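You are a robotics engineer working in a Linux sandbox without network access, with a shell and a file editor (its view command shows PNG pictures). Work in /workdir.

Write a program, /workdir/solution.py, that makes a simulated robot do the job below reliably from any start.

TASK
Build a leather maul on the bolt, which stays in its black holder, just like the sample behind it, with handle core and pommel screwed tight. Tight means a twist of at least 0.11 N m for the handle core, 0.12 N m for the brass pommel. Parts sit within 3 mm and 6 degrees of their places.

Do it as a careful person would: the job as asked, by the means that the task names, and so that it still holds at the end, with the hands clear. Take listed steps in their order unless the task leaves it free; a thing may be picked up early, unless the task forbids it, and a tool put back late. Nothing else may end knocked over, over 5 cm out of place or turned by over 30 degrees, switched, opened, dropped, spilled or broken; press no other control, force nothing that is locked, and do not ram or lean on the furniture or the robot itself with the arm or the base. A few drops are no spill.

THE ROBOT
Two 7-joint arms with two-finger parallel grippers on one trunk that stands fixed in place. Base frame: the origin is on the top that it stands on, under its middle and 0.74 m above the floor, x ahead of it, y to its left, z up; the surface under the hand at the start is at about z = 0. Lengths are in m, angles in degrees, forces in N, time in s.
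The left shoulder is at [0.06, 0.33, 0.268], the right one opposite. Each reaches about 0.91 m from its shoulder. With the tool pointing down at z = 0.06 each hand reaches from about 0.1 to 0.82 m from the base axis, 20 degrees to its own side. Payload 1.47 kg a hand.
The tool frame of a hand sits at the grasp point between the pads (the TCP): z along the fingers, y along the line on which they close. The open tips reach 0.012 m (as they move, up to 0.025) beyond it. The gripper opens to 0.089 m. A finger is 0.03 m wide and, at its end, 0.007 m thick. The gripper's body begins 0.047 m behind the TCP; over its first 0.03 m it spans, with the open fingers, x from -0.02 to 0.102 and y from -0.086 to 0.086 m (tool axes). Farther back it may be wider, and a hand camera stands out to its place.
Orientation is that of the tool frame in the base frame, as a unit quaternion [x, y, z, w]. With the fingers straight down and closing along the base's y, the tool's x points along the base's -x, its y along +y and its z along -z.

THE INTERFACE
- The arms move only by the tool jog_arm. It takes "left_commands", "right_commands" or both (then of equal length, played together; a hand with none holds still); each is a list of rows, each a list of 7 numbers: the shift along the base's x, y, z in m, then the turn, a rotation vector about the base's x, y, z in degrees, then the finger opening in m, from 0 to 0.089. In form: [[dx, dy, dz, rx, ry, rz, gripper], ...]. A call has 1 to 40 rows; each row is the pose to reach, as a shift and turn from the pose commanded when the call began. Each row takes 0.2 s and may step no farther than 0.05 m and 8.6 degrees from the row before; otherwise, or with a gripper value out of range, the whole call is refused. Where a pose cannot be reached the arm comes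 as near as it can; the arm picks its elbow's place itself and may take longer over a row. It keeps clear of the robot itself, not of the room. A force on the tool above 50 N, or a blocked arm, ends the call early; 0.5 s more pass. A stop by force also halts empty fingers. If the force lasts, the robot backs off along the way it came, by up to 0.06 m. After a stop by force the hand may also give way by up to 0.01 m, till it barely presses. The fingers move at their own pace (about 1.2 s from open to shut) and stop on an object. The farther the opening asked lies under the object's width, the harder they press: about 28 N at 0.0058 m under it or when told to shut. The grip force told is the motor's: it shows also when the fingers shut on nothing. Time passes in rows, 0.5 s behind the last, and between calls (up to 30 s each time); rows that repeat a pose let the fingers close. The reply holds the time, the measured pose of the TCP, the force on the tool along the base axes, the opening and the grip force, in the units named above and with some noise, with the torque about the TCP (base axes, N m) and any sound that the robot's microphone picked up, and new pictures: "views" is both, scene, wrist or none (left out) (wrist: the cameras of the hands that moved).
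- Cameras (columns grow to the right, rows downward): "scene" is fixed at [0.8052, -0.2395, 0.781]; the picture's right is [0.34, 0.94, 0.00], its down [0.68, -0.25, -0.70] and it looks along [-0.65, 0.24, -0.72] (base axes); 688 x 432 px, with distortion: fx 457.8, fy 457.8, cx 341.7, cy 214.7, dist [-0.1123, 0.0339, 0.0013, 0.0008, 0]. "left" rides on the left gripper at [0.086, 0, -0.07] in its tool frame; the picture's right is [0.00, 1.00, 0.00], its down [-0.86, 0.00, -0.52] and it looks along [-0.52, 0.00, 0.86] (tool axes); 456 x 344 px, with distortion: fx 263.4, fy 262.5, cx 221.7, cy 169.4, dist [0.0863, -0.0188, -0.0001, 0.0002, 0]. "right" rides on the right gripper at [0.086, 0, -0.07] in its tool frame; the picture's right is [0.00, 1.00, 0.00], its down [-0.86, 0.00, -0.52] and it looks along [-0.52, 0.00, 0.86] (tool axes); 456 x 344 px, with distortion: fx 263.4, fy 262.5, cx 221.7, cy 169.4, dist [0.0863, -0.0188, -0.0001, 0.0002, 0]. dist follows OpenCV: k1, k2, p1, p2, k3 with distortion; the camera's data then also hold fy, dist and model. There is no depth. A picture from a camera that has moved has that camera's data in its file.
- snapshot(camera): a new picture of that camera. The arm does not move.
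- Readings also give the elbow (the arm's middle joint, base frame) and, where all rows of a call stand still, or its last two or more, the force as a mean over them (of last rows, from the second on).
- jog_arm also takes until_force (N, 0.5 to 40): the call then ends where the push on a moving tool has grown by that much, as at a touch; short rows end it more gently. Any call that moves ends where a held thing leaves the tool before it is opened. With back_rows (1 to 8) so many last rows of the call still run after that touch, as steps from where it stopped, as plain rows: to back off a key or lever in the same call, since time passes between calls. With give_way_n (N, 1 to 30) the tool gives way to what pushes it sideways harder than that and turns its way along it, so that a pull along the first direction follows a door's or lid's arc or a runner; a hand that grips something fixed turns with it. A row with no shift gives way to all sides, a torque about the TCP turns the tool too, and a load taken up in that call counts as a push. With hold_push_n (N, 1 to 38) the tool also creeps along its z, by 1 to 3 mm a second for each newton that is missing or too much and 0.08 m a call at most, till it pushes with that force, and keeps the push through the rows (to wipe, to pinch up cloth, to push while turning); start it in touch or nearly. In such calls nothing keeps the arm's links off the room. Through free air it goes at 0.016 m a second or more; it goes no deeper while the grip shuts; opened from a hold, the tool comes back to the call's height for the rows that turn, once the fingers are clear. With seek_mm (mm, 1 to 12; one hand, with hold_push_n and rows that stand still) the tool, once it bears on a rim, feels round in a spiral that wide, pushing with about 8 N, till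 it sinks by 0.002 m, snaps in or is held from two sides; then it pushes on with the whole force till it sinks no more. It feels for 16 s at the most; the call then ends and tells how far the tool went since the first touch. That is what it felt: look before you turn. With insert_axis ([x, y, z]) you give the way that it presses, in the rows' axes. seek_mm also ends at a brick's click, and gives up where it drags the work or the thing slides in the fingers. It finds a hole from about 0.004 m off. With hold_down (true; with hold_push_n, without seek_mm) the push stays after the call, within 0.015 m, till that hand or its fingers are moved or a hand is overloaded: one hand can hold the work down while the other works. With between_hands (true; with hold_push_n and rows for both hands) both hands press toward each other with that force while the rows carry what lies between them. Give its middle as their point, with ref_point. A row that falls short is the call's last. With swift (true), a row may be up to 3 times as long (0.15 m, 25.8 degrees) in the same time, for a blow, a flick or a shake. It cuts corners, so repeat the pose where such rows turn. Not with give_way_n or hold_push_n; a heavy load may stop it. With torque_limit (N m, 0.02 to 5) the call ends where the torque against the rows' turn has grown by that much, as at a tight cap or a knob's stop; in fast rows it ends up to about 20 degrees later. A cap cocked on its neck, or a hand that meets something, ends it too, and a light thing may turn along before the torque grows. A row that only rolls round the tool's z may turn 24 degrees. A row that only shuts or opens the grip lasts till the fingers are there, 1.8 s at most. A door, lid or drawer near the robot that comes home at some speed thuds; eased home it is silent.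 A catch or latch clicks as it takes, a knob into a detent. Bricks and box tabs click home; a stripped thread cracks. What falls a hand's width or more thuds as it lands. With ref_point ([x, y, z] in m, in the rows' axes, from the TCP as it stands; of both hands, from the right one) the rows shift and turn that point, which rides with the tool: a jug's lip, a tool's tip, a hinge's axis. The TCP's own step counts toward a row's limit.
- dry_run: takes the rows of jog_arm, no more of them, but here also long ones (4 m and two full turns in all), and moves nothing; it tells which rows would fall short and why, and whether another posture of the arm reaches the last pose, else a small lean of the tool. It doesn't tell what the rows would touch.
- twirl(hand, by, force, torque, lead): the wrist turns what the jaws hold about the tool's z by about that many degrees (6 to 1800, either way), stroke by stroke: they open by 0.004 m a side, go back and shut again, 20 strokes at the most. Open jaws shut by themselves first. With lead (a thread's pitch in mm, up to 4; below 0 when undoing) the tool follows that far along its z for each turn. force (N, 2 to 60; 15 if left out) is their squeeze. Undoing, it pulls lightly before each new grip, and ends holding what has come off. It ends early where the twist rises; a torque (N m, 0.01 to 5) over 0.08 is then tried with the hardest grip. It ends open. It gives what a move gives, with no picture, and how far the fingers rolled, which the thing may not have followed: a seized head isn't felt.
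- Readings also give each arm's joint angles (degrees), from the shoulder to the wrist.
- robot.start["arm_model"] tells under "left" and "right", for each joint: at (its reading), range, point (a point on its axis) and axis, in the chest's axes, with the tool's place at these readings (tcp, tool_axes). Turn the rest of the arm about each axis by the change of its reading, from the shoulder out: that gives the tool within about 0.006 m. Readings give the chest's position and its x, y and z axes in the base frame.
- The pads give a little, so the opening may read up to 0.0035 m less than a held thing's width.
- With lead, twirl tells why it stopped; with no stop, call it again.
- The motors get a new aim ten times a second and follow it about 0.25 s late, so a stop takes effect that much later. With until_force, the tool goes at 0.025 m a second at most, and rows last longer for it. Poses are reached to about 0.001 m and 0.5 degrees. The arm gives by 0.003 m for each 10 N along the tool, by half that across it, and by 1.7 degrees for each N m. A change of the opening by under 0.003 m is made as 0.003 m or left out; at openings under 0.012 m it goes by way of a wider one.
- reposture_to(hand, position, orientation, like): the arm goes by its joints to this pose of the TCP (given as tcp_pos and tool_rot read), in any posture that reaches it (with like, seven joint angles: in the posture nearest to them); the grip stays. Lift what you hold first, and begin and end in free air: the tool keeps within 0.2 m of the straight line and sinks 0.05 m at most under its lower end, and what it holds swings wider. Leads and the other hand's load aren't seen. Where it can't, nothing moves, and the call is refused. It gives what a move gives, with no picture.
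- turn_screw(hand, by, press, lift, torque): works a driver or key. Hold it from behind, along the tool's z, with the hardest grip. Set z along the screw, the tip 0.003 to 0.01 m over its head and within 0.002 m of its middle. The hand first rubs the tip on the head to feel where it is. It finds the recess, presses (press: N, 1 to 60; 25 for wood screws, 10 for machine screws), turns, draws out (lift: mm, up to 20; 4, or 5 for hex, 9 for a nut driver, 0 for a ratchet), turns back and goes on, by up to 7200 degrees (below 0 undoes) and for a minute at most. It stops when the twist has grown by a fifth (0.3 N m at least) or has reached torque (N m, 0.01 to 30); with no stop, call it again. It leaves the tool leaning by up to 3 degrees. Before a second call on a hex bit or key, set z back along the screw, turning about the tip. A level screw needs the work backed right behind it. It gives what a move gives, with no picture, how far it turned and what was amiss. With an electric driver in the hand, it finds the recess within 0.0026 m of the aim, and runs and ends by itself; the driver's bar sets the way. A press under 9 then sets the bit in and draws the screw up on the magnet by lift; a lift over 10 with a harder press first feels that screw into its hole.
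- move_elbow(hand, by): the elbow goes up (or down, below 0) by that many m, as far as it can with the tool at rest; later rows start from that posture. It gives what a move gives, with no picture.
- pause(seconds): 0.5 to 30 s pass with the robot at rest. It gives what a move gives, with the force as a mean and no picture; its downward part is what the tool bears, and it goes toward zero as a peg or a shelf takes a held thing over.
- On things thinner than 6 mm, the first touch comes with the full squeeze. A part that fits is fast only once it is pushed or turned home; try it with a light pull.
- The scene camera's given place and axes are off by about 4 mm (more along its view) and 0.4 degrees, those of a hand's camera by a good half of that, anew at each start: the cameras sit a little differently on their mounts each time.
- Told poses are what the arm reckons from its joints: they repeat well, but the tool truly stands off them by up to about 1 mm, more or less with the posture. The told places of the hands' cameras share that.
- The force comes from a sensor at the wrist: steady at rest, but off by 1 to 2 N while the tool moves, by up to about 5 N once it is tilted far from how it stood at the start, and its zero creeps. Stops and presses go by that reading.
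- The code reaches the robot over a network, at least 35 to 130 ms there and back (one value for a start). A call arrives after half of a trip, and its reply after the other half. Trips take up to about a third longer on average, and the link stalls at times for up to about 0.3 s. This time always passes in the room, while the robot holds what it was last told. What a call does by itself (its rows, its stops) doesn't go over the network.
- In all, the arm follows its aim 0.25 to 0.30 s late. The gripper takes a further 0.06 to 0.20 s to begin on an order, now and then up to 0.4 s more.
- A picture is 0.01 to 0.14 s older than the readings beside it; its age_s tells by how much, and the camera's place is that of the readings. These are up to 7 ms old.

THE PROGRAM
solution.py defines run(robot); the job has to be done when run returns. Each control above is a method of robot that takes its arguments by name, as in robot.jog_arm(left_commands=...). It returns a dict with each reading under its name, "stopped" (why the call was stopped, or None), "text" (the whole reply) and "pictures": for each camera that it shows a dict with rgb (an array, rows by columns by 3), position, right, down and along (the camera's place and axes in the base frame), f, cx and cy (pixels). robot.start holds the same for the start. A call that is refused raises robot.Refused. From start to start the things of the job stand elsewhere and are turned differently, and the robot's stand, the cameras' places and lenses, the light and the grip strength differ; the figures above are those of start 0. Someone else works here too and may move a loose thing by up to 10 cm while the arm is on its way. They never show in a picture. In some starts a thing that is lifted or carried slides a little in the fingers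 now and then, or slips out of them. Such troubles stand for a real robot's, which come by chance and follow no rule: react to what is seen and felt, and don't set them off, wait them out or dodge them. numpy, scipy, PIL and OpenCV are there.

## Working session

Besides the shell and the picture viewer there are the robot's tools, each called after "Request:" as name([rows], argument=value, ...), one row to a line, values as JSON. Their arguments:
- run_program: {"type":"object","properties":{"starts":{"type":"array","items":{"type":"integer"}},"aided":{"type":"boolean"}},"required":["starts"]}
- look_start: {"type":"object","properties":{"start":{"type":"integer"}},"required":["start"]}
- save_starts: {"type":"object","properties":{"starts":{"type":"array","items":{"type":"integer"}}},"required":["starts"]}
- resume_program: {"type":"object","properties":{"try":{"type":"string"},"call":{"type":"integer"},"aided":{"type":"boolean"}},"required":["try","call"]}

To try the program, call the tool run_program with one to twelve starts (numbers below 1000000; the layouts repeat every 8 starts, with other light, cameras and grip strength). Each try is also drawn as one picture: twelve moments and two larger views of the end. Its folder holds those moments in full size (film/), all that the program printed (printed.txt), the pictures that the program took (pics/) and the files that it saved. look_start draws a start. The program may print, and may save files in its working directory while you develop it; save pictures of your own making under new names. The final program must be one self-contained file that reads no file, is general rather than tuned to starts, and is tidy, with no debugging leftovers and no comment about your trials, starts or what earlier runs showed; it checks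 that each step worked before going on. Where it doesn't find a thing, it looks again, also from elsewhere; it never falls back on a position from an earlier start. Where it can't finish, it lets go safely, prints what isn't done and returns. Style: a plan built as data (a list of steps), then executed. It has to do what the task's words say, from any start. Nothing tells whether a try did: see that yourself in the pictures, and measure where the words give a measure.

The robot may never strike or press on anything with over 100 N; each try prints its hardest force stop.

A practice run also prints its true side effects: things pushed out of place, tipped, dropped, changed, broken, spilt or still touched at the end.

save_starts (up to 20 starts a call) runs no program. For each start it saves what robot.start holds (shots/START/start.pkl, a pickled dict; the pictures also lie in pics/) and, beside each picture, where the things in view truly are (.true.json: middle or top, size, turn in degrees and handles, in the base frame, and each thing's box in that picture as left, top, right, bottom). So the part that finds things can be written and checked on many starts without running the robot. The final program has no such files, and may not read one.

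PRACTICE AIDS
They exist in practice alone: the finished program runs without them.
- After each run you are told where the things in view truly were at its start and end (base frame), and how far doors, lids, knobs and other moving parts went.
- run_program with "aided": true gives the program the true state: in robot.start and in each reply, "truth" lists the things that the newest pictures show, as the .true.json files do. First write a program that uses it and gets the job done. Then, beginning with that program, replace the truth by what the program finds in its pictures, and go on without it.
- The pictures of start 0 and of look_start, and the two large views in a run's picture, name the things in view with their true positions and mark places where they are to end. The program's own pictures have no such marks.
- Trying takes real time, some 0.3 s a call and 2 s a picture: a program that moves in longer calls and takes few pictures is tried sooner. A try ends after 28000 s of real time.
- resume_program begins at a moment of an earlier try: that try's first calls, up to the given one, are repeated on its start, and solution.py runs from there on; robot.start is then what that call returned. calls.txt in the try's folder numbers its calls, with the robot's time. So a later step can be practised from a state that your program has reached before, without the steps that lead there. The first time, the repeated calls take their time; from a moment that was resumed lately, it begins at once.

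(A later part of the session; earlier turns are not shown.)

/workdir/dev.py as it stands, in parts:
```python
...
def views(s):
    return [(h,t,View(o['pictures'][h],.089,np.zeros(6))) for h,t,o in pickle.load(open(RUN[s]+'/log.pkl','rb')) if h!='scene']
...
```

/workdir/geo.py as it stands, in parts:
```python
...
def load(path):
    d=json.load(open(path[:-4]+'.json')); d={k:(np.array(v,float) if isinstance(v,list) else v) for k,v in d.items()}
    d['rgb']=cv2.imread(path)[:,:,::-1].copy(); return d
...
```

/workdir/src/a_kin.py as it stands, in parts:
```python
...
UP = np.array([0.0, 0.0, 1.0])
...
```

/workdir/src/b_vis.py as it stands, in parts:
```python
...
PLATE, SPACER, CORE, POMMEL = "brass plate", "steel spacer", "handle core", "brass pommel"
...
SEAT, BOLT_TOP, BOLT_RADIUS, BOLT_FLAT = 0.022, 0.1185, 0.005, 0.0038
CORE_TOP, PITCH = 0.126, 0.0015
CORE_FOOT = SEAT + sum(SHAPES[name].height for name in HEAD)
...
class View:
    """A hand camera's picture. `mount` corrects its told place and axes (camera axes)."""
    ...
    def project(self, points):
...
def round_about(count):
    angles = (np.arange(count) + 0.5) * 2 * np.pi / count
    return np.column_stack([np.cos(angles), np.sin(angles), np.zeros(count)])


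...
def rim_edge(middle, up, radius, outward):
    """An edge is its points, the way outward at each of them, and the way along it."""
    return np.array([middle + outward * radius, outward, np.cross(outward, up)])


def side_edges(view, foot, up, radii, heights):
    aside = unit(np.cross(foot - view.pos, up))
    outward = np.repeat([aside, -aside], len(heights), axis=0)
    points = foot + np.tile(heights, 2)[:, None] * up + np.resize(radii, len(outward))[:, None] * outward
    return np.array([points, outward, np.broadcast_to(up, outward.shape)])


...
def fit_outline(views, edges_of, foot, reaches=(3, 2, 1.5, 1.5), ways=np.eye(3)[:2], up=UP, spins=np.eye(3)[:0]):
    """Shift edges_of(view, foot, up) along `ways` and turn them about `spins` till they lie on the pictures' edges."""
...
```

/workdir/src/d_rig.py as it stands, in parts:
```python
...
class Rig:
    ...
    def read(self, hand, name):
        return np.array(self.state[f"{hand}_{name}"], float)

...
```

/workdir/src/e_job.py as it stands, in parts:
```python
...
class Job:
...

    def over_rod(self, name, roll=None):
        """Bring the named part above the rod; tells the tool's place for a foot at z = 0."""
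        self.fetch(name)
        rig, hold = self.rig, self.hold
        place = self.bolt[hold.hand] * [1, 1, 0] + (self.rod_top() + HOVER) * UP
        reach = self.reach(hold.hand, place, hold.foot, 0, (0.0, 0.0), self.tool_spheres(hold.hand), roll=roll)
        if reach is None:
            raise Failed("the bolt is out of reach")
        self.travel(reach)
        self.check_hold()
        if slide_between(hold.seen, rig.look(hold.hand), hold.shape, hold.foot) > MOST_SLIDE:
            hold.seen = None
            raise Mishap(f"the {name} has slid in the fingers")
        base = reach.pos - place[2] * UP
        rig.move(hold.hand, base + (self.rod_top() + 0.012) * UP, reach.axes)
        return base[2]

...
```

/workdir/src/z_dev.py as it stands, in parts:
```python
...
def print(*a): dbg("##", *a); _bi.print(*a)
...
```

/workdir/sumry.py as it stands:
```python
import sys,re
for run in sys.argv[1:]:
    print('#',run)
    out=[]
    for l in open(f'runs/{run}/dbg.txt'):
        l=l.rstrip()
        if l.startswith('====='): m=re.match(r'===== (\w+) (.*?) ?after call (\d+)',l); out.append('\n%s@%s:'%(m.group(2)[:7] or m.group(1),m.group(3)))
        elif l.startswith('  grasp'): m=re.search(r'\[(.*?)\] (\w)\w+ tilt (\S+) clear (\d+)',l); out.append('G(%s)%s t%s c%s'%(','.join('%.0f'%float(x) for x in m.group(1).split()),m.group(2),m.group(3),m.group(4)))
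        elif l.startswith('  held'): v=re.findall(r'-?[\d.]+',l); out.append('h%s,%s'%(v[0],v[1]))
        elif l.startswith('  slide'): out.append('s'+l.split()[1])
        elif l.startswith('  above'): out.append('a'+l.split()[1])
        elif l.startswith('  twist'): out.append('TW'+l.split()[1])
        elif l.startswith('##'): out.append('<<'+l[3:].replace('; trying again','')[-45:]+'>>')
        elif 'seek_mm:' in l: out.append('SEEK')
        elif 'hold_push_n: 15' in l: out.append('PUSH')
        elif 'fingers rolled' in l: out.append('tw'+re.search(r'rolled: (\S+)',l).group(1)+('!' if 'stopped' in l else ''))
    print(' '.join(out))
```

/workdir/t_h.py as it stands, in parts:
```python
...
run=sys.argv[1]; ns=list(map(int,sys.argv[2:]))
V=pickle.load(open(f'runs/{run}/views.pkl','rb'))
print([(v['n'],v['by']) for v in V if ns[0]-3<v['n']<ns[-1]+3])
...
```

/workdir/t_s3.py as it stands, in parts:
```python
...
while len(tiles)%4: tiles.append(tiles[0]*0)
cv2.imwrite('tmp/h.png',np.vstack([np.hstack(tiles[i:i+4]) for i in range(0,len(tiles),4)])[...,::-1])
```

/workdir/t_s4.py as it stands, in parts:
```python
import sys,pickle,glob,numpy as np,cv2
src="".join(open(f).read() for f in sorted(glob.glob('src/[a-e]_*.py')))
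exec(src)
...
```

Request:
run_program(starts=[32,33,34,35,36,37,38,39])

```text
start 32: the program ran to its end; ended at 1174 s after 567 calls; force stops 0; side effects: none; picture: runs/027_start32/film.png
truly, at the start (base frame, m): wide brass plate middle [0.24, -0.314, 0.004], turned 92.0 degrees; largest rawhide disc middle [0.234, -0.114, 0.007], turned 112.0 degrees; large rawhide disc middle [0.138, -0.096, 0.007], turned 60.0 degrees; middling rawhide disc middle [0.106, -0.215, 0.007], turned 57.0 degrees; small rawhide disc middle [0.336, -0.086, 0.007], turned 126.0 degrees; smallest rawhide disc middle [0.208, -0.199, 0.007], turned 72.0 degrees; steel spacer middle [0.351, -0.321, 0.004], turned 129.0 degrees; leather washer middle [0.101, 0.114, 0.005], turned 100.0 degrees; leather washer middle [0.356, 0.021, 0.005], turned 120.0 degrees; leather washer middle [0.119, 0.179, 0.005], turned 95.0 degrees; leather washer middle [0.333, 0.329, 0.005], turned 92.0 degrees; leather washer middle [0.242, 0.103, 0.005], turned 126.0 degrees; leather washer middle [0.15, 0.245, 0.005], turned 68.0 degrees; leather washer middle [0.373, 0.21, 0.005], turned 88.0 degrees; leather washer middle [0.33, 0.275, 0.005], turned 105.0 degrees; leather washer middle [0.253, 0.242, 0.005], turned 110.0 degrees
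truly, at the end (base frame, m): wide brass plate middle [0.225, 0.0, 0.026], turned 92.0 degrees; largest rawhide disc middle [0.225, 0.0, 0.037], turned 113.0 degrees; large rawhide disc middle [0.224, 0.0, 0.051], turned 71.0 degrees; middling rawhide disc middle [0.225, 0.0, 0.065], turned 73.0 degrees; small rawhide disc middle [0.225, 0.0, 0.079], turned 118.0 degrees; smallest rawhide disc middle [0.225, 0.0, 0.093], turned 79.0 degrees; steel spacer middle [0.225, 0.0, 0.104], turned 123.0 degrees; leather washer middle [0.225, 0.0, 0.219], turned 65.0 degrees; leather washer middle [0.225, 0.0, 0.134], turned 123.0 degrees; leather washer middle [0.225, 0.0, 0.143], turned 69.0 degrees; leather washer middle [0.225, 0.0, 0.2], turned 17.0 degrees; leather washer middle [0.225, 0.0, 0.181], turned 96.0 degrees; leather washer middle [0.225, 0.0, 0.172], turned 33.0 degrees; leather washer middle [0.225, 0.0, 0.162], turned 78.0 degrees; leather washer middle [0.225, 0.0, 0.191], turned 40.0 degrees; leather washer middle [0.225, 0.0, 0.153], turned 87.0 degrees
the brown washer, or something near it, is not where it was; trying again
reposture_to was refused: it found no way there; nothing moved; trying again
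The maul is built.

start 33: the program ran to its end; ended at 1193 s after 596 calls; force stops 0; side effects: none; picture: runs/027_start33/film.png
truly, at the start (base frame, m): wide brass plate middle [0.148, -0.208, 0.004], turned 121.0 degrees; largest rawhide disc middle [0.416, -0.108, 0.007], turned 84.0 degrees; large rawhide disc middle [0.249, -0.116, 0.007], turned 92.0 degrees; middling rawhide disc middle [0.016, -0.236, 0.007], turned 126.0 degrees; small rawhide disc middle [0.385, -0.026, 0.007], turned 69.0 degrees; smallest rawhide disc middle [0.332, -0.097, 0.007], turned 97.0 degrees; steel spacer middle [0.395, -0.204, 0.004], turned 112.0 degrees; leather washer middle [0.222, 0.265, 0.005], turned 88.0 degrees; leather washer middle [0.302, 0.054, 0.005], turned 122.0 degrees; leather washer middle [0.093, 0.093, 0.005], turned 70.0 degrees; leather washer middle [0.372, 0.289, 0.005], turned 65.0 degrees; leather washer middle [0.261, 0.128, 0.005], turned 85.0 degrees; leather washer middle [0.174, 0.196, 0.005], turned 95.0 degrees; leather washer middle [0.34, 0.124, 0.005], turned 61.0 degrees; leather washer middle [0.292, 0.318, 0.005], turned 88.0 degrees; leather washer middle [0.32, 0.218, 0.005], turned 68.0 degrees
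truly, at the end (base frame, m): wide brass plate middle [0.225, 0.0, 0.026], turned 134.0 degrees; largest rawhide disc middle [0.225, 0.0, 0.037], turned 77.0 degrees; large rawhide disc middle [0.225, 0.0, 0.051], turned 93.0 degrees; middling rawhide disc middle [0.225, 0.0, 0.065], turned 157.0 degrees; small rawhide disc middle [0.225, 0.0, 0.079], turned 50.0 degrees; smallest rawhide disc middle [0.225, 0.0, 0.093], turned 89.0 degrees; steel spacer middle [0.225, 0.0, 0.104], turned 103.0 degrees; leather washer middle [0.225, 0.0, 0.124], turned 59.0 degrees; leather washer middle [0.225, 0.0, 0.172], turned 67.0 degrees; leather washer middle [0.225, 0.0, 0.191], turned 45.0 degrees; leather washer middle [0.225, 0.0, 0.153], turned 54.0 degrees; leather washer middle [0.225, 0.0, 0.181], turned 55.0 degrees; leather washer middle [0.225, 0.0, 0.134], turned 68.0 degrees; leather washer middle [0.225, 0.0, 0.162], turned 54.0 degrees; leather washer middle [0.225, 0.0, 0.2], turned 78.0 degrees; leather washer middle [0.225, 0.0, 0.143], turned 57.0 degrees
the 58 mm rawhide disc has slid in the fingers; trying again
the left arm was stopped (left hand): the held thing left the tool; the commanded pose is now the measured one; trying again
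the handle core has slipped out of the fingers; trying again
The maul is built.

start 34: the program ran to its end; ended at 1188 s after 583 calls; force stops 0; side effects: none; picture: runs/027_start34/film.png
truly, at the start (base frame, m): wide brass plate middle [0.261, -0.299, 0.004], turned 87.0 degrees; largest rawhide disc middle [0.412, -0.109, 0.007], turned 92.0 degrees; large rawhide disc middle [0.1, -0.007, 0.007], turned 101.0 degrees; middling rawhide disc middle [0.138, -0.213, 0.007], turned 75.0 degrees; small rawhide disc middle [0.29, -0.117, 0.007], turned 81.0 degrees; smallest rawhide disc middle [0.275, -0.188, 0.007], turned 89.0 degrees; steel spacer middle [0.33, -0.299, 0.004], turned 121.0 degrees; leather washer middle [0.241, 0.242, 0.005], turned 90.0 degrees; leather washer middle [0.361, 0.069, 0.005], turned 64.0 degrees; leather washer middle [0.107, 0.083, 0.005], turned 63.0 degrees; leather washer middle [0.26, 0.373, 0.005], turned 59.0 degrees; leather washer middle [0.223, 0.095, 0.005], turned 100.0 degrees; leather washer middle [0.183, 0.304, 0.005], turned 100.0 degrees; leather washer middle [0.419, 0.175, 0.005], turned 89.0 degrees; leather washer middle [0.326, 0.315, 0.005], turned 98.0 degrees; leather washer middle [0.299, 0.101, 0.005], turned 88.0 degrees
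truly, at the end (base frame, m): wide brass plate middle [0.225, 0.0, 0.026], turned 91.0 degrees; largest rawhide disc middle [0.225, 0.0, 0.037], turned 81.0 degrees; large rawhide disc middle [0.225, 0.0, 0.051], turned -88.0 degrees; middling rawhide disc middle [0.225, 0.0, 0.065], turned 92.0 degrees; small rawhide disc middle [0.225, -0.001, 0.079], turned 77.0 degrees; smallest rawhide disc middle [0.225, 0.0, 0.093], turned 90.0 degrees; steel spacer middle [0.225, 0.0, 0.104], turned 123.0 degrees; leather washer middle [0.225, 0.0, 0.125], turned 72.0 degrees; leather washer middle [0.225, 0.0, 0.134], turned 72.0 degrees; leather washer middle [0.225, 0.0, 0.144], turned 32.0 degrees; leather washer middle [0.225, 0.0, 0.201], turned -175.0 degrees; leather washer middle [0.225, 0.0, 0.182], turned 81.0 degrees; leather washer middle [0.225, 0.0, 0.21], turned 77.0 degrees; leather washer middle [0.225, 0.0, 0.163], turned 92.0 degrees; leather washer middle [0.225, 0.0, 0.153], turned 81.0 degrees; leather washer middle [0.225, 0.0, 0.191], turned 70.0 degrees
the brown washer, or something near it, is not where it was; trying again
The maul is built.

start 35: the program ran to its end; ended at 1406 s after 675 calls; force stops 0; side effects: none; picture: runs/027_start35/film.png
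truly, at the start (base frame, m): wide brass plate middle [0.215, -0.314, 0.004], turned 96.0 degrees; largest rawhide disc middle [0.32, -0.258, 0.007], turned 118.0 degrees; large rawhide disc middle [0.097, -0.007, 0.007], turned 90.0 degrees; middling rawhide disc middle [0.125, -0.232, 0.007], turned 115.0 degrees; small rawhide disc middle [0.353, -0.141, 0.007], turned 96.0 degrees; smallest rawhide disc middle [0.216, -0.129, 0.007], turned 116.0 degrees; steel spacer middle [0.417, -0.186, 0.004], turned 92.0 degrees; leather washer middle [0.37, 0.166, 0.005], turned 51.0 degrees; leather washer middle [0.372, 0.016, 0.005], turned 105.0 degrees; leather washer middle [0.162, 0.202, 0.005], turned 102.0 degrees; leather washer middle [0.179, 0.307, 0.005], turned 61.0 degrees; leather washer middle [0.221, 0.095, 0.005], turned 127.0 degrees; leather washer middle [0.077, 0.192, 0.005], turned 106.0 degrees; leather washer middle [0.294, 0.285, 0.005], turned 126.0 degrees; leather washer middle [0.362, 0.3, 0.005], turned 125.0 degrees; leather washer middle [0.417, 0.075, 0.005], turned 59.0 degrees
truly, at the end (base frame, m): wide brass plate middle [0.225, 0.0, 0.026], turned 104.0 degrees; largest rawhide disc middle [0.225, 0.0, 0.037], turned -180.0 degrees; large rawhide disc middle [0.225, 0.0, 0.051], turned -103.0 degrees; middling rawhide disc middle [0.225, 0.0, 0.065], turned 131.0 degrees; small rawhide disc middle [0.225, -0.001, 0.079], turned 88.0 degrees; smallest rawhide disc middle [0.225, 0.0, 0.093], turned 123.0 degrees; steel spacer middle [0.225, -0.001, 0.104], turned 78.0 degrees; leather washer middle [0.225, 0.0, 0.22], turned 41.0 degrees; leather washer middle [0.225, 0.0, 0.134], turned 105.0 degrees; leather washer middle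 [0.225, 0.0, 0.153], turned 75.0 degrees; leather washer middle [0.225, 0.0, 0.201], turned 45.0 degrees; leather washer middle [0.225, 0.0, 0.182], turned 102.0 degrees; leather washer middle [0.225, 0.0, 0.21], turned 66.0 degrees; leather washer middle [0.225, 0.0, 0.163], turned 105.0 degrees; leather washer middle [0.225, 0.0, 0.191], turned 63.0 degrees; leather washer middle [0.225, 0.0, 0.144], turned 59.0 degrees
the 58 mm rawhide disc is no longer where it was; trying again
reposture_to was refused: it found no way there; nothing moved; trying again
reposture_to was refused: it found no way there; nothing moved; trying again
reposture_to was refused: it found no way there; nothing moved; trying again
the black washer did not go over the rod; trying again
the black washer, or something near it, is not where it was; trying again
The maul is built.

start 36: the program ran to its end; ended at 1158 s after 566 calls; force stops 0; side effects: none; picture: runs/027_start36/film.png
truly, at the start (base frame, m): wide brass plate middle [0.123, -0.227, 0.004], turned 89.0 degrees; largest rawhide disc middle [0.244, -0.123, 0.007], turned 78.0 degrees; large rawhide disc middle [0.123, -0.046, 0.007], turned 65.0 degrees; middling rawhide disc middle [0.198, -0.293, 0.007], turned 66.0 degrees; small rawhide disc middle [0.327, -0.05, 0.007], turned 85.0 degrees; smallest rawhide disc middle [0.3, -0.237, 0.007], turned 85.0 degrees; steel spacer middle [0.331, -0.322, 0.004], turned 125.0 degrees; leather washer middle [0.104, 0.119, 0.005], turned 116.0 degrees; leather washer middle [0.294, 0.055, 0.005], turned 123.0 degrees; leather washer middle [0.126, 0.194, 0.005], turned 105.0 degrees; leather washer middle [0.317, 0.354, 0.005], turned 99.0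 degrees; leather washer middle [0.256, 0.114, 0.005], turned 100.0 degrees; leather washer middle [0.197, 0.243, 0.005], turned 78.0 degrees; leather washer middle [0.4, 0.238, 0.005], turned 82.0 degrees; leather washer middle [0.334, 0.292, 0.005], turned 90.0 degrees; leather washer middle [0.357, 0.159, 0.005], turned 67.0 degrees
truly, at the end (base frame, m): wide brass plate middle [0.225, 0.001, 0.026], turned 105.0 degrees; largest rawhide disc middle [0.225, 0.0, 0.037], turned 81.0 degrees; large rawhide disc middle [0.225, 0.0, 0.051], turned 47.0 degrees; middling rawhide disc middle [0.225, 0.0, 0.065], turned 78.0 degrees; small rawhide disc middle [0.225, 0.0, 0.079], turned 72.0 degrees; smallest rawhide disc middle [0.225, 0.0, 0.093], turned 86.0 degrees; steel spacer middle [0.225, 0.0, 0.104], turned 126.0 degrees; leather washer middle [0.225, 0.0, 0.22], turned 93.0 degrees; leather washer middle [0.225, 0.0, 0.21], turned 74.0 degrees; leather washer middle [0.225, 0.0, 0.201], turned 84.0 degrees; leather washer middle [0.225, 0.0, 0.153], turned 28.0 degrees; leather washer middle [0.225, 0.0, 0.163], turned 85.0 degrees; leather washer middle [0.225, 0.0, 0.172], turned 62.0 degrees; leather washer middle [0.225, 0.0, 0.182], turned 86.0 degrees; leather washer middle [0.225, 0.0, 0.144], turned 34.0 degrees; leather washer middle [0.225, 0.0, 0.191], turned 71.0 degrees
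the brown washer, or something near it, is not where it was; trying again
The maul is built.

start 37: the program ran to its end; ended at 1170 s after 579 calls; force stops 0; side effects: none; picture: runs/027_start37/film.png
truly, at the start (base frame, m): wide brass plate middle [0.309, -0.315, 0.004], turned 90.0 degrees; largest rawhide disc middle [0.285, -0.132, 0.007], turned 65.0 degrees; large rawhide disc middle [0.189, -0.068, 0.007], turned 110.0 degrees; middling rawhide disc middle [0.136, -0.176, 0.007], turned 86.0 degrees; small rawhide disc middle [0.463, -0.036, 0.007], turned 113.0 degrees; smallest rawhide disc middle [0.397, -0.201, 0.007], turned 55.0 degrees; steel spacer middle [0.402, -0.333, 0.004], turned 99.0 degrees; leather washer middle [0.154, 0.248, 0.005], turned 99.0 degrees; leather washer middle [0.372, 0.094, 0.005], turned 119.0 degrees; leather washer middle [0.153, 0.117, 0.005], turned 103.0 degrees; leather washer middle [0.422, 0.264, 0.005], turned 77.0 degrees; leather washer middle [0.276, 0.109, 0.005], turned 99.0 degrees; leather washer middle [0.26, 0.246, 0.005], turned 75.0 degrees; leather washer middle [0.324, 0.243, 0.005], turned 84.0 degrees; leather washer middle [0.264, 0.33, 0.005], turned 104.0 degrees; leather washer middle [0.409, 0.172, 0.005], turned 90.0 degrees
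truly, at the end (base frame, m): wide brass plate middle [0.275, 0.001, 0.026], turned 101.0 degrees; largest rawhide disc middle [0.275, 0.001, 0.037], turned 71.0 degrees; large rawhide disc middle [0.275, 0.0, 0.051], turned 127.0 degrees; middling rawhide disc middle [0.275, 0.0, 0.065], turned 108.0 degrees; small rawhide disc middle [0.275, 0.0, 0.079], turned 96.0 degrees; smallest rawhide disc middle [0.275, 0.0, 0.093], turned 52.0 degrees; steel spacer middle [0.275, 0.0, 0.104], turned 126.0 degrees; leather washer middle [0.275, 0.0, 0.219], turned 80.0 degrees; leather washer middle [0.275, 0.0, 0.172], turned 116.0 degrees; leather washer middle [0.275, 0.0, 0.153], turned 70.0 degrees; leather washer middle [0.275, 0.0, 0.2], turned 67.0 degrees; leather washer middle [0.275, 0.0, 0.181], turned 80.0 degrees; leather washer middle [0.275, 0.0, 0.134], turned 53.0 degrees; leather washer middle [0.275, 0.0, 0.162], turned 68.0 degrees; leather washer middle [0.275, 0.0, 0.191], turned 80.0 degrees; leather washer middle [0.275, 0.0, 0.143], turned 83.0 degrees
the 46 mm rawhide disc has slipped out of the fingers; trying again
the black washer, or something near it, is not where it was; trying again
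The maul is built.

start 38: the program ran to its end; ended at 1130 s after 545 calls; force stops 0; side effects: none; picture: runs/027_start38/film.png
truly, at the start (base frame, m): wide brass plate middle [0.152, -0.214, 0.004], turned 87.0 degrees; largest rawhide disc middle [0.236, -0.132, 0.007], turned 85.0 degrees; large rawhide disc middle [0.073, -0.113, 0.007], turned 77.0 degrees; middling rawhide disc middle [0.224, -0.278, 0.007], turned 89.0 degrees; small rawhide disc middle [0.335, -0.149, 0.007], turned 68.0 degrees; smallest rawhide disc middle [0.261, -0.211, 0.007], turned 86.0 degrees; steel spacer middle [0.324, -0.283, 0.004], turned 86.0 degrees; leather washer middle [0.216, 0.238, 0.005], turned 89.0 degrees; leather washer middle [0.346, 0.127, 0.005], turned 114.0 degrees; leather washer middle [0.146, 0.182, 0.005], turned 91.0 degrees; leather washer middle [0.357, 0.327, 0.005], turned 126.0 degrees; leather washer middle [0.255, 0.114, 0.005], turned 87.0 degrees; leather washer middle [0.077, 0.228, 0.005], turned 78.0 degrees; leather washer middle [0.325, 0.266, 0.005], turned 96.0 degrees; leather washer middle [0.194, 0.31, 0.005], turned 78.0 degrees; leather washer middle [0.345, 0.208, 0.005], turned 68.0 degrees
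truly, at the end (base frame, m): wide brass plate middle [0.225, 0.0, 0.026], turned 108.0 degrees; largest rawhide disc middle [0.225, 0.0, 0.037], turned 86.0 degrees; large rawhide disc middle [0.225, 0.0, 0.051], turned 101.0 degrees; middling rawhide disc middle [0.225, 0.001, 0.065], turned 90.0 degrees; small rawhide disc middle [0.226, 0.0, 0.079], turned 60.0 degrees; smallest rawhide disc middle [0.225, 0.0, 0.093], turned 88.0 degrees; steel spacer middle [0.225, 0.0, 0.104], turned 87.0 degrees; leather washer middle [0.225, 0.0, 0.125], turned 71.0 degrees; leather washer middle [0.225, 0.0, 0.134], turned 112.0 degrees; leather washer middle [0.225, 0.0, 0.144], turned 67.0 degrees; leather washer middle [0.225, 0.0, 0.191], turned 71.0 degrees; leather washer middle [0.225, 0.0, 0.182], turned 67.0 degrees; leather washer middle [0.225, 0.0, 0.21], turned 119.0 degrees; leather washer middle [0.225, 0.0, 0.163], turned 85.0 degrees; leather washer middle [0.225, 0.0, 0.201], turned 59.0 degrees; leather washer middle [0.225, 0.0, 0.153], turned 62.0 degrees
the 50 mm rawhide disc is no longer where it was; trying again
the brown washer, or something near it, is not where it was; trying again
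The maul is built.

start 39: the program ran to its end; ended at 1168 s after 578 calls; force stops 0; side effects: none; picture: runs/027_start39/film.png
truly, at the start (base frame, m): wide brass plate middle [0.198, -0.22, 0.004], turned 88.0 degrees; largest rawhide disc middle [0.4, -0.22, 0.007], turned 98.0 degrees; large rawhide disc middle [0.128, 0.004, 0.007], turned 93.0 degrees; middling rawhide disc middle [0.12, -0.253, 0.007], turned 95.0 degrees; small rawhide disc middle [0.43, -0.009, 0.007], turned 54.0 degrees; smallest rawhide disc middle [0.26, -0.128, 0.007], turned 63.0 degrees; steel spacer middle [0.298, -0.283, 0.004], turned 103.0 degrees; leather washer middle [0.162, 0.207, 0.005], turned 67.0 degrees; leather washer middle [0.379, 0.113, 0.005], turned 124.0 degrees; leather washer middle [0.27, 0.243, 0.005], turned 64.0 degrees; leather washer middle [0.383, 0.317, 0.005], turned 107.0 degrees; leather washer middle [0.199, 0.071, 0.005], turned 65.0 degrees; leather washer middle [0.206, 0.272, 0.005], turned 63.0 degrees; leather washer middle [0.415, 0.256, 0.005], turned 70.0 degrees; leather washer middle [0.302, 0.356, 0.005], turned 95.0 degrees; leather washer middle [0.47, 0.137, 0.005], turned 59.0 degrees
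truly, at the end (base frame, m): wide brass plate middle [0.275, 0.0, 0.026], turned 109.0 degrees; largest rawhide disc middle [0.275, 0.0, 0.037], turned 94.0 degrees; large rawhide disc middle [0.276, 0.0, 0.051], turned 129.0 degrees; middling rawhide disc middle [0.275, -0.001, 0.065], turned 122.0 degrees; small rawhide disc middle [0.275, 0.0, 0.079], turned 35.0 degrees; smallest rawhide disc middle [0.275, 0.0, 0.093], turned 70.0 degrees; steel spacer middle [0.275, 0.0, 0.104], turned 94.0 degrees; leather washer middle [0.275, 0.0, 0.219], turned 27.0 degrees; leather washer middle [0.275, 0.0, 0.134], turned 114.0 degrees; leather washer middle [0.275, 0.0, 0.153], turned 29.0 degrees; leather washer middle [0.275, 0.0, 0.191], turned 48.0 degrees; leather washer middle [0.275, 0.0, 0.162], turned 41.0 degrees; leather washer middle [0.275, 0.0, 0.172], turned 29.0 degrees; leather washer middle [0.275, 0.0, 0.181], turned 52.0 degrees; leather washer middle [0.275, 0.0, 0.2], turned 33.0 degrees; leather washer middle [0.275, 0.0, 0.143], turned 57.0 degrees
the left arm was stopped (left hand): the held thing left the tool; the commanded pose is now the measured one; trying again
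the steel spacer has slipped out of the fingers; trying again
the black washer, or something near it, is not where it was; trying again
the brown washer, or something near it, is not where it was; trying again
The maul is built.
```

```bash
cd /workdir; for s in 32 33 34 35 36 37 38 39; do python3 sumry.py 027_start$s | grep -E "TW" | tr '\n' ' '; echo; done; grep -h -i -o "sound[^|]*" runs/027_start*/dbg.txt | sort | uniq -c; grep -B8 -A4 "EXC" runs/027_start32/dbg.txt | cut -c1-200
```

```text
handle @216: TW33 TW86 TW138 TW174 TW194 TW229 TW266 TW288 TW322 TW319 TW265 TW246 TW245 TW65  brass p@531: TW-10 TW20 TW210 TW240 TW270 TW260 TW320 TW340 TW360 TW380 TW410 TW390 TW340 TW-0  
handle @257: TW12 TW30 TW158 TW154 TW169 TW215 TW167 TW204 TW218 TW256 TW227 TW289 TW323 TW13  brass p@570: TW30 TW80 TW150 TW110 TW80 TW130 TW290 TW310 TW370 TW390 TW400 TW420 TW450 TW20  
handle @233: TW105 TW112 TW137 TW146 TW163 TW231 TW228 TW259 TW267 TW354 TW332 TW342 TW392 TW156  brass p@557: TW-10 TW160 TW200 TW200 TW180 TW150 TW110 TW50 TW20 TW180 TW260 TW290 TW290 TW-10  
handle @275: TW-66 TW-8 TW-113 TW29 TW2 TW-4 TW-25 TW0 TW89 TW69 TW89 TW119 TW147 TW-108  brass p@649: TW11 TW11 TW11 TW111 TW121 TW71 TW50 TW171 TW261 TW290 TW321 TW341 TW391 TW1  
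handle @233: TW84 TW130 TW244 TW215 TW171 TW260 TW296 TW283 TW318 TW414 TW329 TW357 TW342 TW105  brass p@540: TW20 TW20 TW170 TW200 TW220 TW200 TW200 TW180 TW150 TW140 TW120 TW70 TW40 TW20  
handle @221: TW-10 TW85 TW152 TW194 TW190 TW142 TW214 TW231 TW207 TW264 TW295 TW308 TW325 TW12  brass p@553: TW10 TW40 TW20 TW10 TW140 TW300 TW360 TW370 TW400 TW420 TW400 TW370 TW330 TW10  
handle @221: TW-88 TW-65 TW73 TW41 TW58 TW84 TW83 TW93 TW93 TW77 TW40 TW-13 TW18 TW-130  brass p@519: TW10 TW120 TW140 TW120 TW70 TW60 TW150 TW180 TW190 TW200 TW220 TW250 TW280 TW10  
handle @255: TW-65 TW-35 TW-1 TW109 TW105 TW130 TW141 TW171 TW112 TW104 TW140 TW102 TW56 TW-76  brass p@552: TW40 TW40 TW30 TW140 TW280 TW300 TW300 TW350 TW380 TW380 TW430 TW400 TW360 TW30  
  above 0.6
481 887.7 jog_a r [225.5  -0.3 240.9] [ 60 -20   3 135   1  65  57] F [-0.1 -0.4  0.2] T [ 40 -30 -20] g 43.9/0 {n: 2, d: [0.0, 0.0, 0.0, 0.0, 0.0, 0.0, 44.0]} 
482 889.1 jog_a r [224.9  -0.6 302.8] [ 60 -22   3 126   1  76  57] F [0.1 0.  0. ] T [-30  10 -20] g 43.9/0 {n: 4, d: [0.0, 0.0, 61.7, 0.0, 0.0, 0.0, 44.0]} 
===== screw brass pommel after call 482 real 1584
  grasp brass pommel [ 42.3 222.2] right tilt -10 clear 7 [ 59  32  31 117 -21  28 159]
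483 908.2 jog_a r [224.9  -0.6 302.5] [ 60 -22   3 126   1  76  57] F [ 0.1 -0.4 -0.1] T [ 30  20 -20] g 43.9/0 {n: 2, d: [0.0, 0.0, 0.0, 0.0, 0.0, 0.0, 45.4]} 
484 910.9 repos r [355.5 -38.1 323.2] [ 39 -13   5 115   1  78 146] F [ 0.2 -0.2  0.2] T [ 10  30 -20] g 43.9/0 {dq: 0} 
485 912.3 repos r [259.5 111.3 206.2] [ 37   6  32 114 -10  63 153] F [ 0.  -0.4  0.3] T [50  0  0] g 43.9/0 {dq: 1} 
486 reposture_to EXC reposture_to was refused: it found no way there; nothing moved
## reposture_to was refused: it found no way there; nothing moved; trying again
===== screw brass pommel after call 486 real 1621
  grasp brass pommel [ 42.3 222.2] right tilt -10 clear 9 [  29   62   71  114  -75   54 -150]
487 932.3 repos r [238.2 128.3 178.4] [ 30  14  45 111 -18  65  78] F [ 0.2 -0.1  0.1] T [  0  30 -20] g 43.9/0 {dq: 1} 
```

```bash
cd /workdir && python3 sumry.py 027_start35; grep -B5 -A2 "EXC" runs/027_start35/dbg.txt | cut -c1-170
```

```text
# 027_start35

brass p@45: G(215,-315)l t0 c20 s0 a-0.0 a-0.4 
58 mm r@65: G(320,-259)l t0 c20 << 58 mm rawhide disc is no longer where it was>> 
58 mm r@73: 
58 mm r@73: G(355,-339)r t0 c20 <<refused: it found no way there; nothing moved>> 
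58 mm r@99: <<refused: it found no way there; nothing moved>> 
58 mm r@100: <<refused: it found no way there; nothing moved>> 
58 mm r@101: s0 a-0.2 a0.3 
54 mm r@112: G(97,-8)r t-20 c13 G(270,180)r t0 c20 s0 a0.2 a0.1 
50 mm r@151: G(125,-232)l t-10 c18 G(270,-220)l t0 c20 s0 a0.3 a1.2 
46 mm r@197: G(352,-142)l t0 c20 s0 a0.5 a0.8 
42 mm r@215: G(216,-130)l t0 c20 s0 a0.2 a1.1 
steel s@233: G(417,-188)l t0 c20 s0 a0.0 a1.1 
handle @253: G(58,-139)l t0 c20 s1 a-0.6 tw480.0 tw480.0 tw282.0! tw1.0! 
handle @275: TW-66 TW-8 TW-113 TW29 TW2 TW-4 TW-25 TW0 TW89 TW69 TW89 TW119 TW147 TW-108 
black w@305: G(338,103)r t0 c20 s0 a9.3 SEEK a7.2 SEEK <<the black washer did not go over the rod>> 
black w@328: G(360,-80)r t0 c20 s0 a-0.2 a-0.5 
tan was@357: G(372,16)r t0 c20 s1 a-0.2 a0.1 
brown w@376: G(416,76)r t0 c20 s1 a0.1 a0.2 
brown w@393: G(162,202)r t0 c20 s0 a-0.4 a-0.1 
red was@410: G(294,286)r t0 c20 s0 a-0.1 a0.0 
tan was@429: G(109,131)r t0 c19 s0 a0.2 a0.7 
red was@448: G(221,94)l t0 c13 s0 a0.7 a0.8 
brown w@475: G(362,299)l t0 c20 s1 a-0.0 a0.6 
brown w@494: G(179,307)r t-10 c16 G(200,220)r t0 c20 s0 a-0.3 a1.0 
tan was@537: G(76,191)r t-10 c10 G(160,180)r t0 c20 s0 a-0.4 a1.0 
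black w@571: G(364,170)r t0 c20 <<er, or something near it, is not where it was>> 
black w@574: G(370,166)r t0 c20 s0 a0.3 a1.0 
brass p@592: G(77,251)l t-40 c3 G(160,180)r t0 c20 s0 a-0.3 tw480.0 tw480.0 tw256.0! tw1.0! 
brass p@649: TW11 TW11 TW11 TW111 TW121 TW71 TW50 TW171 TW261 TW290 TW321 TW341 TW391 TW1 
inspect@672: <<The maul is built.>>
94 182.0 jog_a r [ 354.4 -339.2   23.1] [ 132    7 -130  164   16   21  -58] F [-0.3 -0.4  0.3] T [ 40 -40   0] g 56.2/18 {n: 2, d: [0.0, 0.0, 0.0, 0.0, 0.0, 0.0, 50.0]} 
95 snap right
96 183.7 jog_a r [ 354.7 -339.5   63.1] [ 138   20 -134  163   26   33  -65] F [ 0.  -0.1 -0.8] T [10 10  0] g 56.2/18 {n: 4, d: [0.2, 0.2, 40.0, 0.0, 0.0, 0.0, 50.0]} 
97 185.1 repos r [ 354.8 -338.8  157.4] [ 145   35 -148  156   22   57  -65] F [-0.5 -0.4 -0.4] T [ 60 -80   0] g 56.2/17 {dq: 5} 
98 187.7 repos r [ 323.2 -278.5   79.7] [ 126   18 -110  150   12   59  -68] F [-0.6 -0.4 -1.2] T [ 20 -20  20] g 56.2/18 {dq: 2} 
99 reposture_to EXC reposture_to was refused: it found no way there; nothing moved
## reposture_to was refused: it found no way there; nothing moved; trying again
===== thread 58 mm rawhide disc after call 99 real 300
100 reposture_to EXC reposture_to was refused: it found no way there; nothing moved
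## reposture_to was refused: it found no way there; nothing moved; trying again
===== thread 58 mm rawhide disc after call 100 real 302
101 reposture_to EXC reposture_to was refused: it found no way there; nothing moved
## reposture_to was refused: it found no way there; nothing moved; trying again
===== thread 58 mm rawhide disc after call 101 real 305
```

```bash
cd /workdir && sed -n '98,104p' runs/027_start35/calls.txt | cut -c1-330; sed -n '485,488p' runs/027_start32/calls.txt | cut -c1-330; grep -A8 "after call 101 " runs/027_start35/dbg.txt | cut -c1-150; grep -A32 "after call 305 " runs/027_start35/dbg.txt | tail -21 | cut -c1-330
```

```text
98 187.7 s reposture_to
99 192.0 s reposture_to
100 193.5 s reposture_to
101 195.1 s reposture_to
102 196.6 s reposture_to
103 198.0 s reposture_to
104 198.1 s snapshot
485 912.3 s reposture_to
486 932.3 s reposture_to
487 934.6 s reposture_to
488 936.8 s reposture_to
===== thread 58 mm rawhide disc after call 101 real 305
102 192.0 repos r [ 310.3 -218.3   64.2] [ 96   7 -73 144   8  62 -66] F [-0.7 -0.8 -1.3] T [ 80 -40 -10] g 56.2/18 {dq: 5} 
103 193.5 repos r [ 315.2 -143.7  102.1] [ 81   0 -50 138   9  65 -67] F [-0.5 -0.1 -1.2] T [ 10 -10  10] g 56.2/18 {dq: 5} 
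104 195.1 repos r [328.1 -83.8 185.4] [ 50  -9 -12 132   8  68 -67] F [-0.2 -0.1 -1.1] T [ 0  0 10] g 56.2/18 {dq: 1} 
105 196.6 repos r [323.4 -42.7 273.5] [ 26 -18  19 126   6  71 -66] F [ 0.  -0.3 -0.4] T [50  0  0] g 56.2/17 {dq: 0} 
106 198.0 repos r [224.2  -0.7 186.5] [ 20 -22  41 141  17  58 -66] F [ 0.2 -0.5 -0.3] T [70 30  0] g 56.2/18 {dq: 2} 
107 snap right
  slide 0
108 199.2 jog_a r [224.2  -0.5 153.3] [ 19 -19  43 144  16  51 -64] F [-0.2 -0.2 -0.4] T [ 20 -30  10] g 56.2/17 {n: 2, d: [0.0, -0.0, -33.0, 0.0, -0.
316 648.4 jog_a r [337.7 104.   26.8] [ 55  26   2 118  -2  36 -96] F [-0.4 -0.2 -0.1] T [ 20 -40   0] g 31.9/20 {n: 2, d: [0.0, 0.0, 0.0, 0.0, 0.0, 0.0, 24.0]} 
317 snap right
318 650.0 jog_a r [337.7 103.8  67.2] [ 54  21   3 118  -2  41 -96] F [-0.4 -0.3 -0.4] T [ 60 -50   0] g 31.9/20 {n: 4, d: [0.6, -0.5, 40.0, 0.0, 0.0, 0.0, 24.0]} 
319 651.2 repos r [338.5 103.  162. ] [ 53  12   5 113  -1  55 -97] F [-1.1 -0.6 -0.6] T [ 100 -170   10] g 31.9/20 {dq: 4} 
320 653.8 repos r [294.  -28.9 395.5] [ 48 -17   3 107   1  90 -97] F [-0.1 -0.6 -0.5] T [100 -10 -10] g 31.9/20 {dq: 0} 
321 655.1 repos r [224.7   0.1 305.6] [ 62 -22   1 126   0  76 -96] F [-0.4 -0.7 -0.4] T [110 -50   0] g 31.9/20 {dq: 1} 
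322 snap right
  slide 0
323 656.3 jog_a r [224.6   0.8 273. ] [ 62 -21   1 130   0  71 -97] F [-0.7 -0.6 -0.7] T [  90 -100    0] g 31.9/20 {n: 2, d: [-0.0, -0.0, -33.0, 0.0, -0.0, 0.0, 24.0]} 
324 660.3 jog_a r [224.9   0.8 254. ] [ 62 -20   1 133   0  67 -97] F [-0.8 -1.   0.2] T [ 100 -120   10] g 31.9/20 {until_force: 4, n: 19, d: [0.0, 0.0, -28.0, 0.0, 0.0, 0.0, 24.0]} stopped in row 17 (right hand): the force on the tool changed by as much as was asked; the commanded pose now lies on the row's line, as far along 
     > right joints allow a turn about the tool's z of: [320.0, -80.0] | stopped in row 17 (right hand): the force on the tool changed by as much as was asked; the commanded pose now lies on the row's line, as far along as the tool got
  above 9.3
325 677.6 jog_a r [225.1  -2.  251.8] [ 62 -22   1 134   0  66 -98] F [-0.3 -1.   8.6] T [ 250 -190    0] g 31.9/20 {hold_push_n: 8, seek_mm: 4, n: 3, d: [0.0, 0.0, 0.0, 0.0, 0.0, 0.0, 24.0]} 
     > right joints allow a turn about the tool's z of: [320.0, -80.0] | the right tool went since the first touch: [-0.0003, -0.0043, -0.0014]
326 679.1 jog_a r [224.5  -2.8 251.9] [ 62 -22   2 134   0  66 -98] F [-1.1 -1.7  1.4] T [130 -90  10] g 31.9/20 {until_force: 4, n: 5, d: [0.0, 0.0, -7.1, 0.0, 0.0, 0.0, 24.0]} stopped in row 4 (right hand): the force on the tool changed by as much as was asked; the commanded pose now lies on the row's line, as far along as the
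     > right joints allow a turn about the tool's z of: [320.0, -80.0] | stopped in row 4 (right hand): the force on the tool changed by as much as was asked; the commanded pose now lies on the row's line, as far along as the tool got
  above 7.2
327 696.4 jog_a r [224.2  -3.1 250.5] [  61  -21    2  134    1   66 -100] F [-2.3 -4.3  6.9] T [ 230 -120  -20] g 31.9/20 {hold_push_n: 8, seek_mm: 4, n: 3, d: [0.0, 0.0, 0.0, 0.0, 0.0, 0.0, 24.0]} 
     > right joints allow a turn about the tool's z of: [320.0, -80.0] | the right tool went since the first touch: [-0.0002, 0.0004, -0.0014]
328 697.7 jog_a r [224.1  -2.4 302. ] [ 61 -22   2 126   1  76 -98] F [-0.7 -0.4 -0.7] T [  60 -100  -10] g 31.9/20 {n: 3, d: [0.0, 0.0, 55.2, 0.0, 0.0, 0.0, 24.0]} 
## the black washer did not go over the rod; trying again
```

```bash
cd /workdir && cat > t_r.py <<'P'
import sys,pickle,glob,numpy as np,cv2
src="".join(open(f).read() for f in sorted(glob.glob('src/[a-e]_*.py')))
exec(src)
np.set_printoptions(precision=1,suppress=True,linewidth=200)
def end_outline(view,top,up):
    return np.hstack([side_edges(view, top, up, BOLT_RADIUS, np.linspace(-0.008, -0.002, 5)), rim_edge(top, up, BOLT_FLAT, round_about(24))])
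tiles=[]
for run in sys.argv[1:]:
    V=pickle.load(open(f'runs/{run}/views.pkl','rb')); out=[]
    for v in V:
        if v['by']!='over_rod': continue
        view=View(v['pic'],v['gap'],v['mount'],v['wood'])
        top=v['bolt'][v['hand']]*[1,1,0]+(CORE_FOOT+CORE_TOP if CORE in v['built'] else BOLT_TOP)*UP
        f=fit_outline([view],end_outline,top,(4,3,2,1.5))
        d=(f.foot-top)*1000
        out.append('%s%d%s(%.1f,%.1f|%d)'%('C' if CORE in v['built'] else 'b',v['n'],v['hand'][0],d[0],d[1],f.score*10))
        if run==sys.argv[1]:
            c=view.project(top); i=c.round().astype(int)
            im=cv2.resize(v['pic']['rgb'][i[1]-25:i[1]+25,i[0]-25:i[0]+25],None,fx=4,fy=4,interpolation=cv2.INTER_CUBIC)
            for p in view.project(end_outline(view,top,UP)[0]): cv2.circle(im,tuple(((p-i+25+0.5)*4-0.5).round().astype(int)),1,(255,0,0),-1)
            cv2.putText(im,str(v['n']),(2,14),0,0.5,(0,0,255),1); tiles.append(im)
    print(run,' '.join(out))
while len(tiles)%6: tiles.append(tiles[0]*0)
cv2.imwrite('tmp/h.png',np.vstack([np.hstack(tiles[i:i+6]) for i in range(0,len(tiles),6)])[...,::-1])
P
python3 t_r.py 027_start35 027_start32 027_start38 024_start27
```

```text
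027_start35 b60l(-0.3,0.6|3) b107r(0.4,-1.1|3) b146r(0.1,0.1|5) b192l(0.2,-0.0|6) b210l(0.2,0.1|7) b228l(0.1,0.3|6) b248l(0.2,-0.0|6) b266l(3.5,2.5|7) C322r(1.7,-2.9|1) C352r(0.4,-0.0|3) C371r(0.5,-0.3|4) C388r(0.5,0.0|3) C405r(0.4,0.0|3) C424r(0.5,0.1|3) C443r(-0.0,0.0|7) C470l(-0.1,0.4|3) C489l(-0.1,0.1|3) C532r(-0.9,-0.3|5) C566r(-0.1,-0.0|2) C587r(0.0,-0.0|2) C640r(0.6,-0.1|5)
027_start32 b58l(0.4,-0.2|7) b76l(0.3,-0.5|5) b94l(0.0,-0.6|8) b131l(0.3,-0.0|8) b149l(0.3,-0.3|8) b167l(0.6,-0.1|8) b189l(0.2,0.1|7) b207l(3.9,2.7|4) C262r(0.2,0.5|4) C281r(0.4,0.5|3) C301r(-1.0,0.0|5) C320r(-0.7,-0.1|6) C339r(-0.2,0.1|6) C359r(-0.3,-0.7|3) C388l(0.0,0.4|3) C407l(0.2,0.2|3) C426l(0.8,0.6|3) C448l(0.3,0.2|1) C477r(0.1,-0.1|3) C522r(-0.8,0.2|7)
027_start38 b57l(0.0,0.0|7) b75l(0.9,-1.9|3) b93l(0.6,-0.7|3) b126l(-0.1,-0.2|7) b144l(0.1,-0.4|7) b164l(0.4,-0.2|7) b184l(0.3,-0.2|6) b212r(2.9,-0.3|1) C272r(0.3,1.0|2) C289r(0.5,0.3|2) C308r(0.5,0.6|1) C327r(0.3,0.6|2) C346r(0.5,0.5|1) C365r(0.1,0.5|2) C392l(-0.1,0.3|2) C411l(0.0,0.4|3) C435r(0.1,0.3|3) C471r(0.8,-1.2|5) C488r(-0.8,-0.3|5) C510r(-0.4,0.3|5)
024_start27 b59l(0.3,-0.0|4) b79l(0.2,-0.3|3) b127r(-0.6,0.3|6) b171l(0.2,0.2|6) b189l(0.1,0.2|6) b207l(-0.1,0.2|6) b227l(0.0,0.1|8) b245l(3.1,2.6|6) C296r(0.7,0.4|4) C315r(0.6,0.3|3) C336r(0.4,0.2|3) C360r(0.5,0.1|4) C381r(0.5,0.4|3) C405r(0.3,0.4|4) C422r(0.5,0.3|4) C443r(0.2,0.4|4) C464r(0.4,0.3|3) C483r(0.4,0.2|3) C504r(0.3,0.2|3) C525r(0.3,0.2|3) C546r(0.4,0.3|3) C567r(0.4,0.2|3) C586r(0.5,0.1|3) C607r(0.3,0.2|3)
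```

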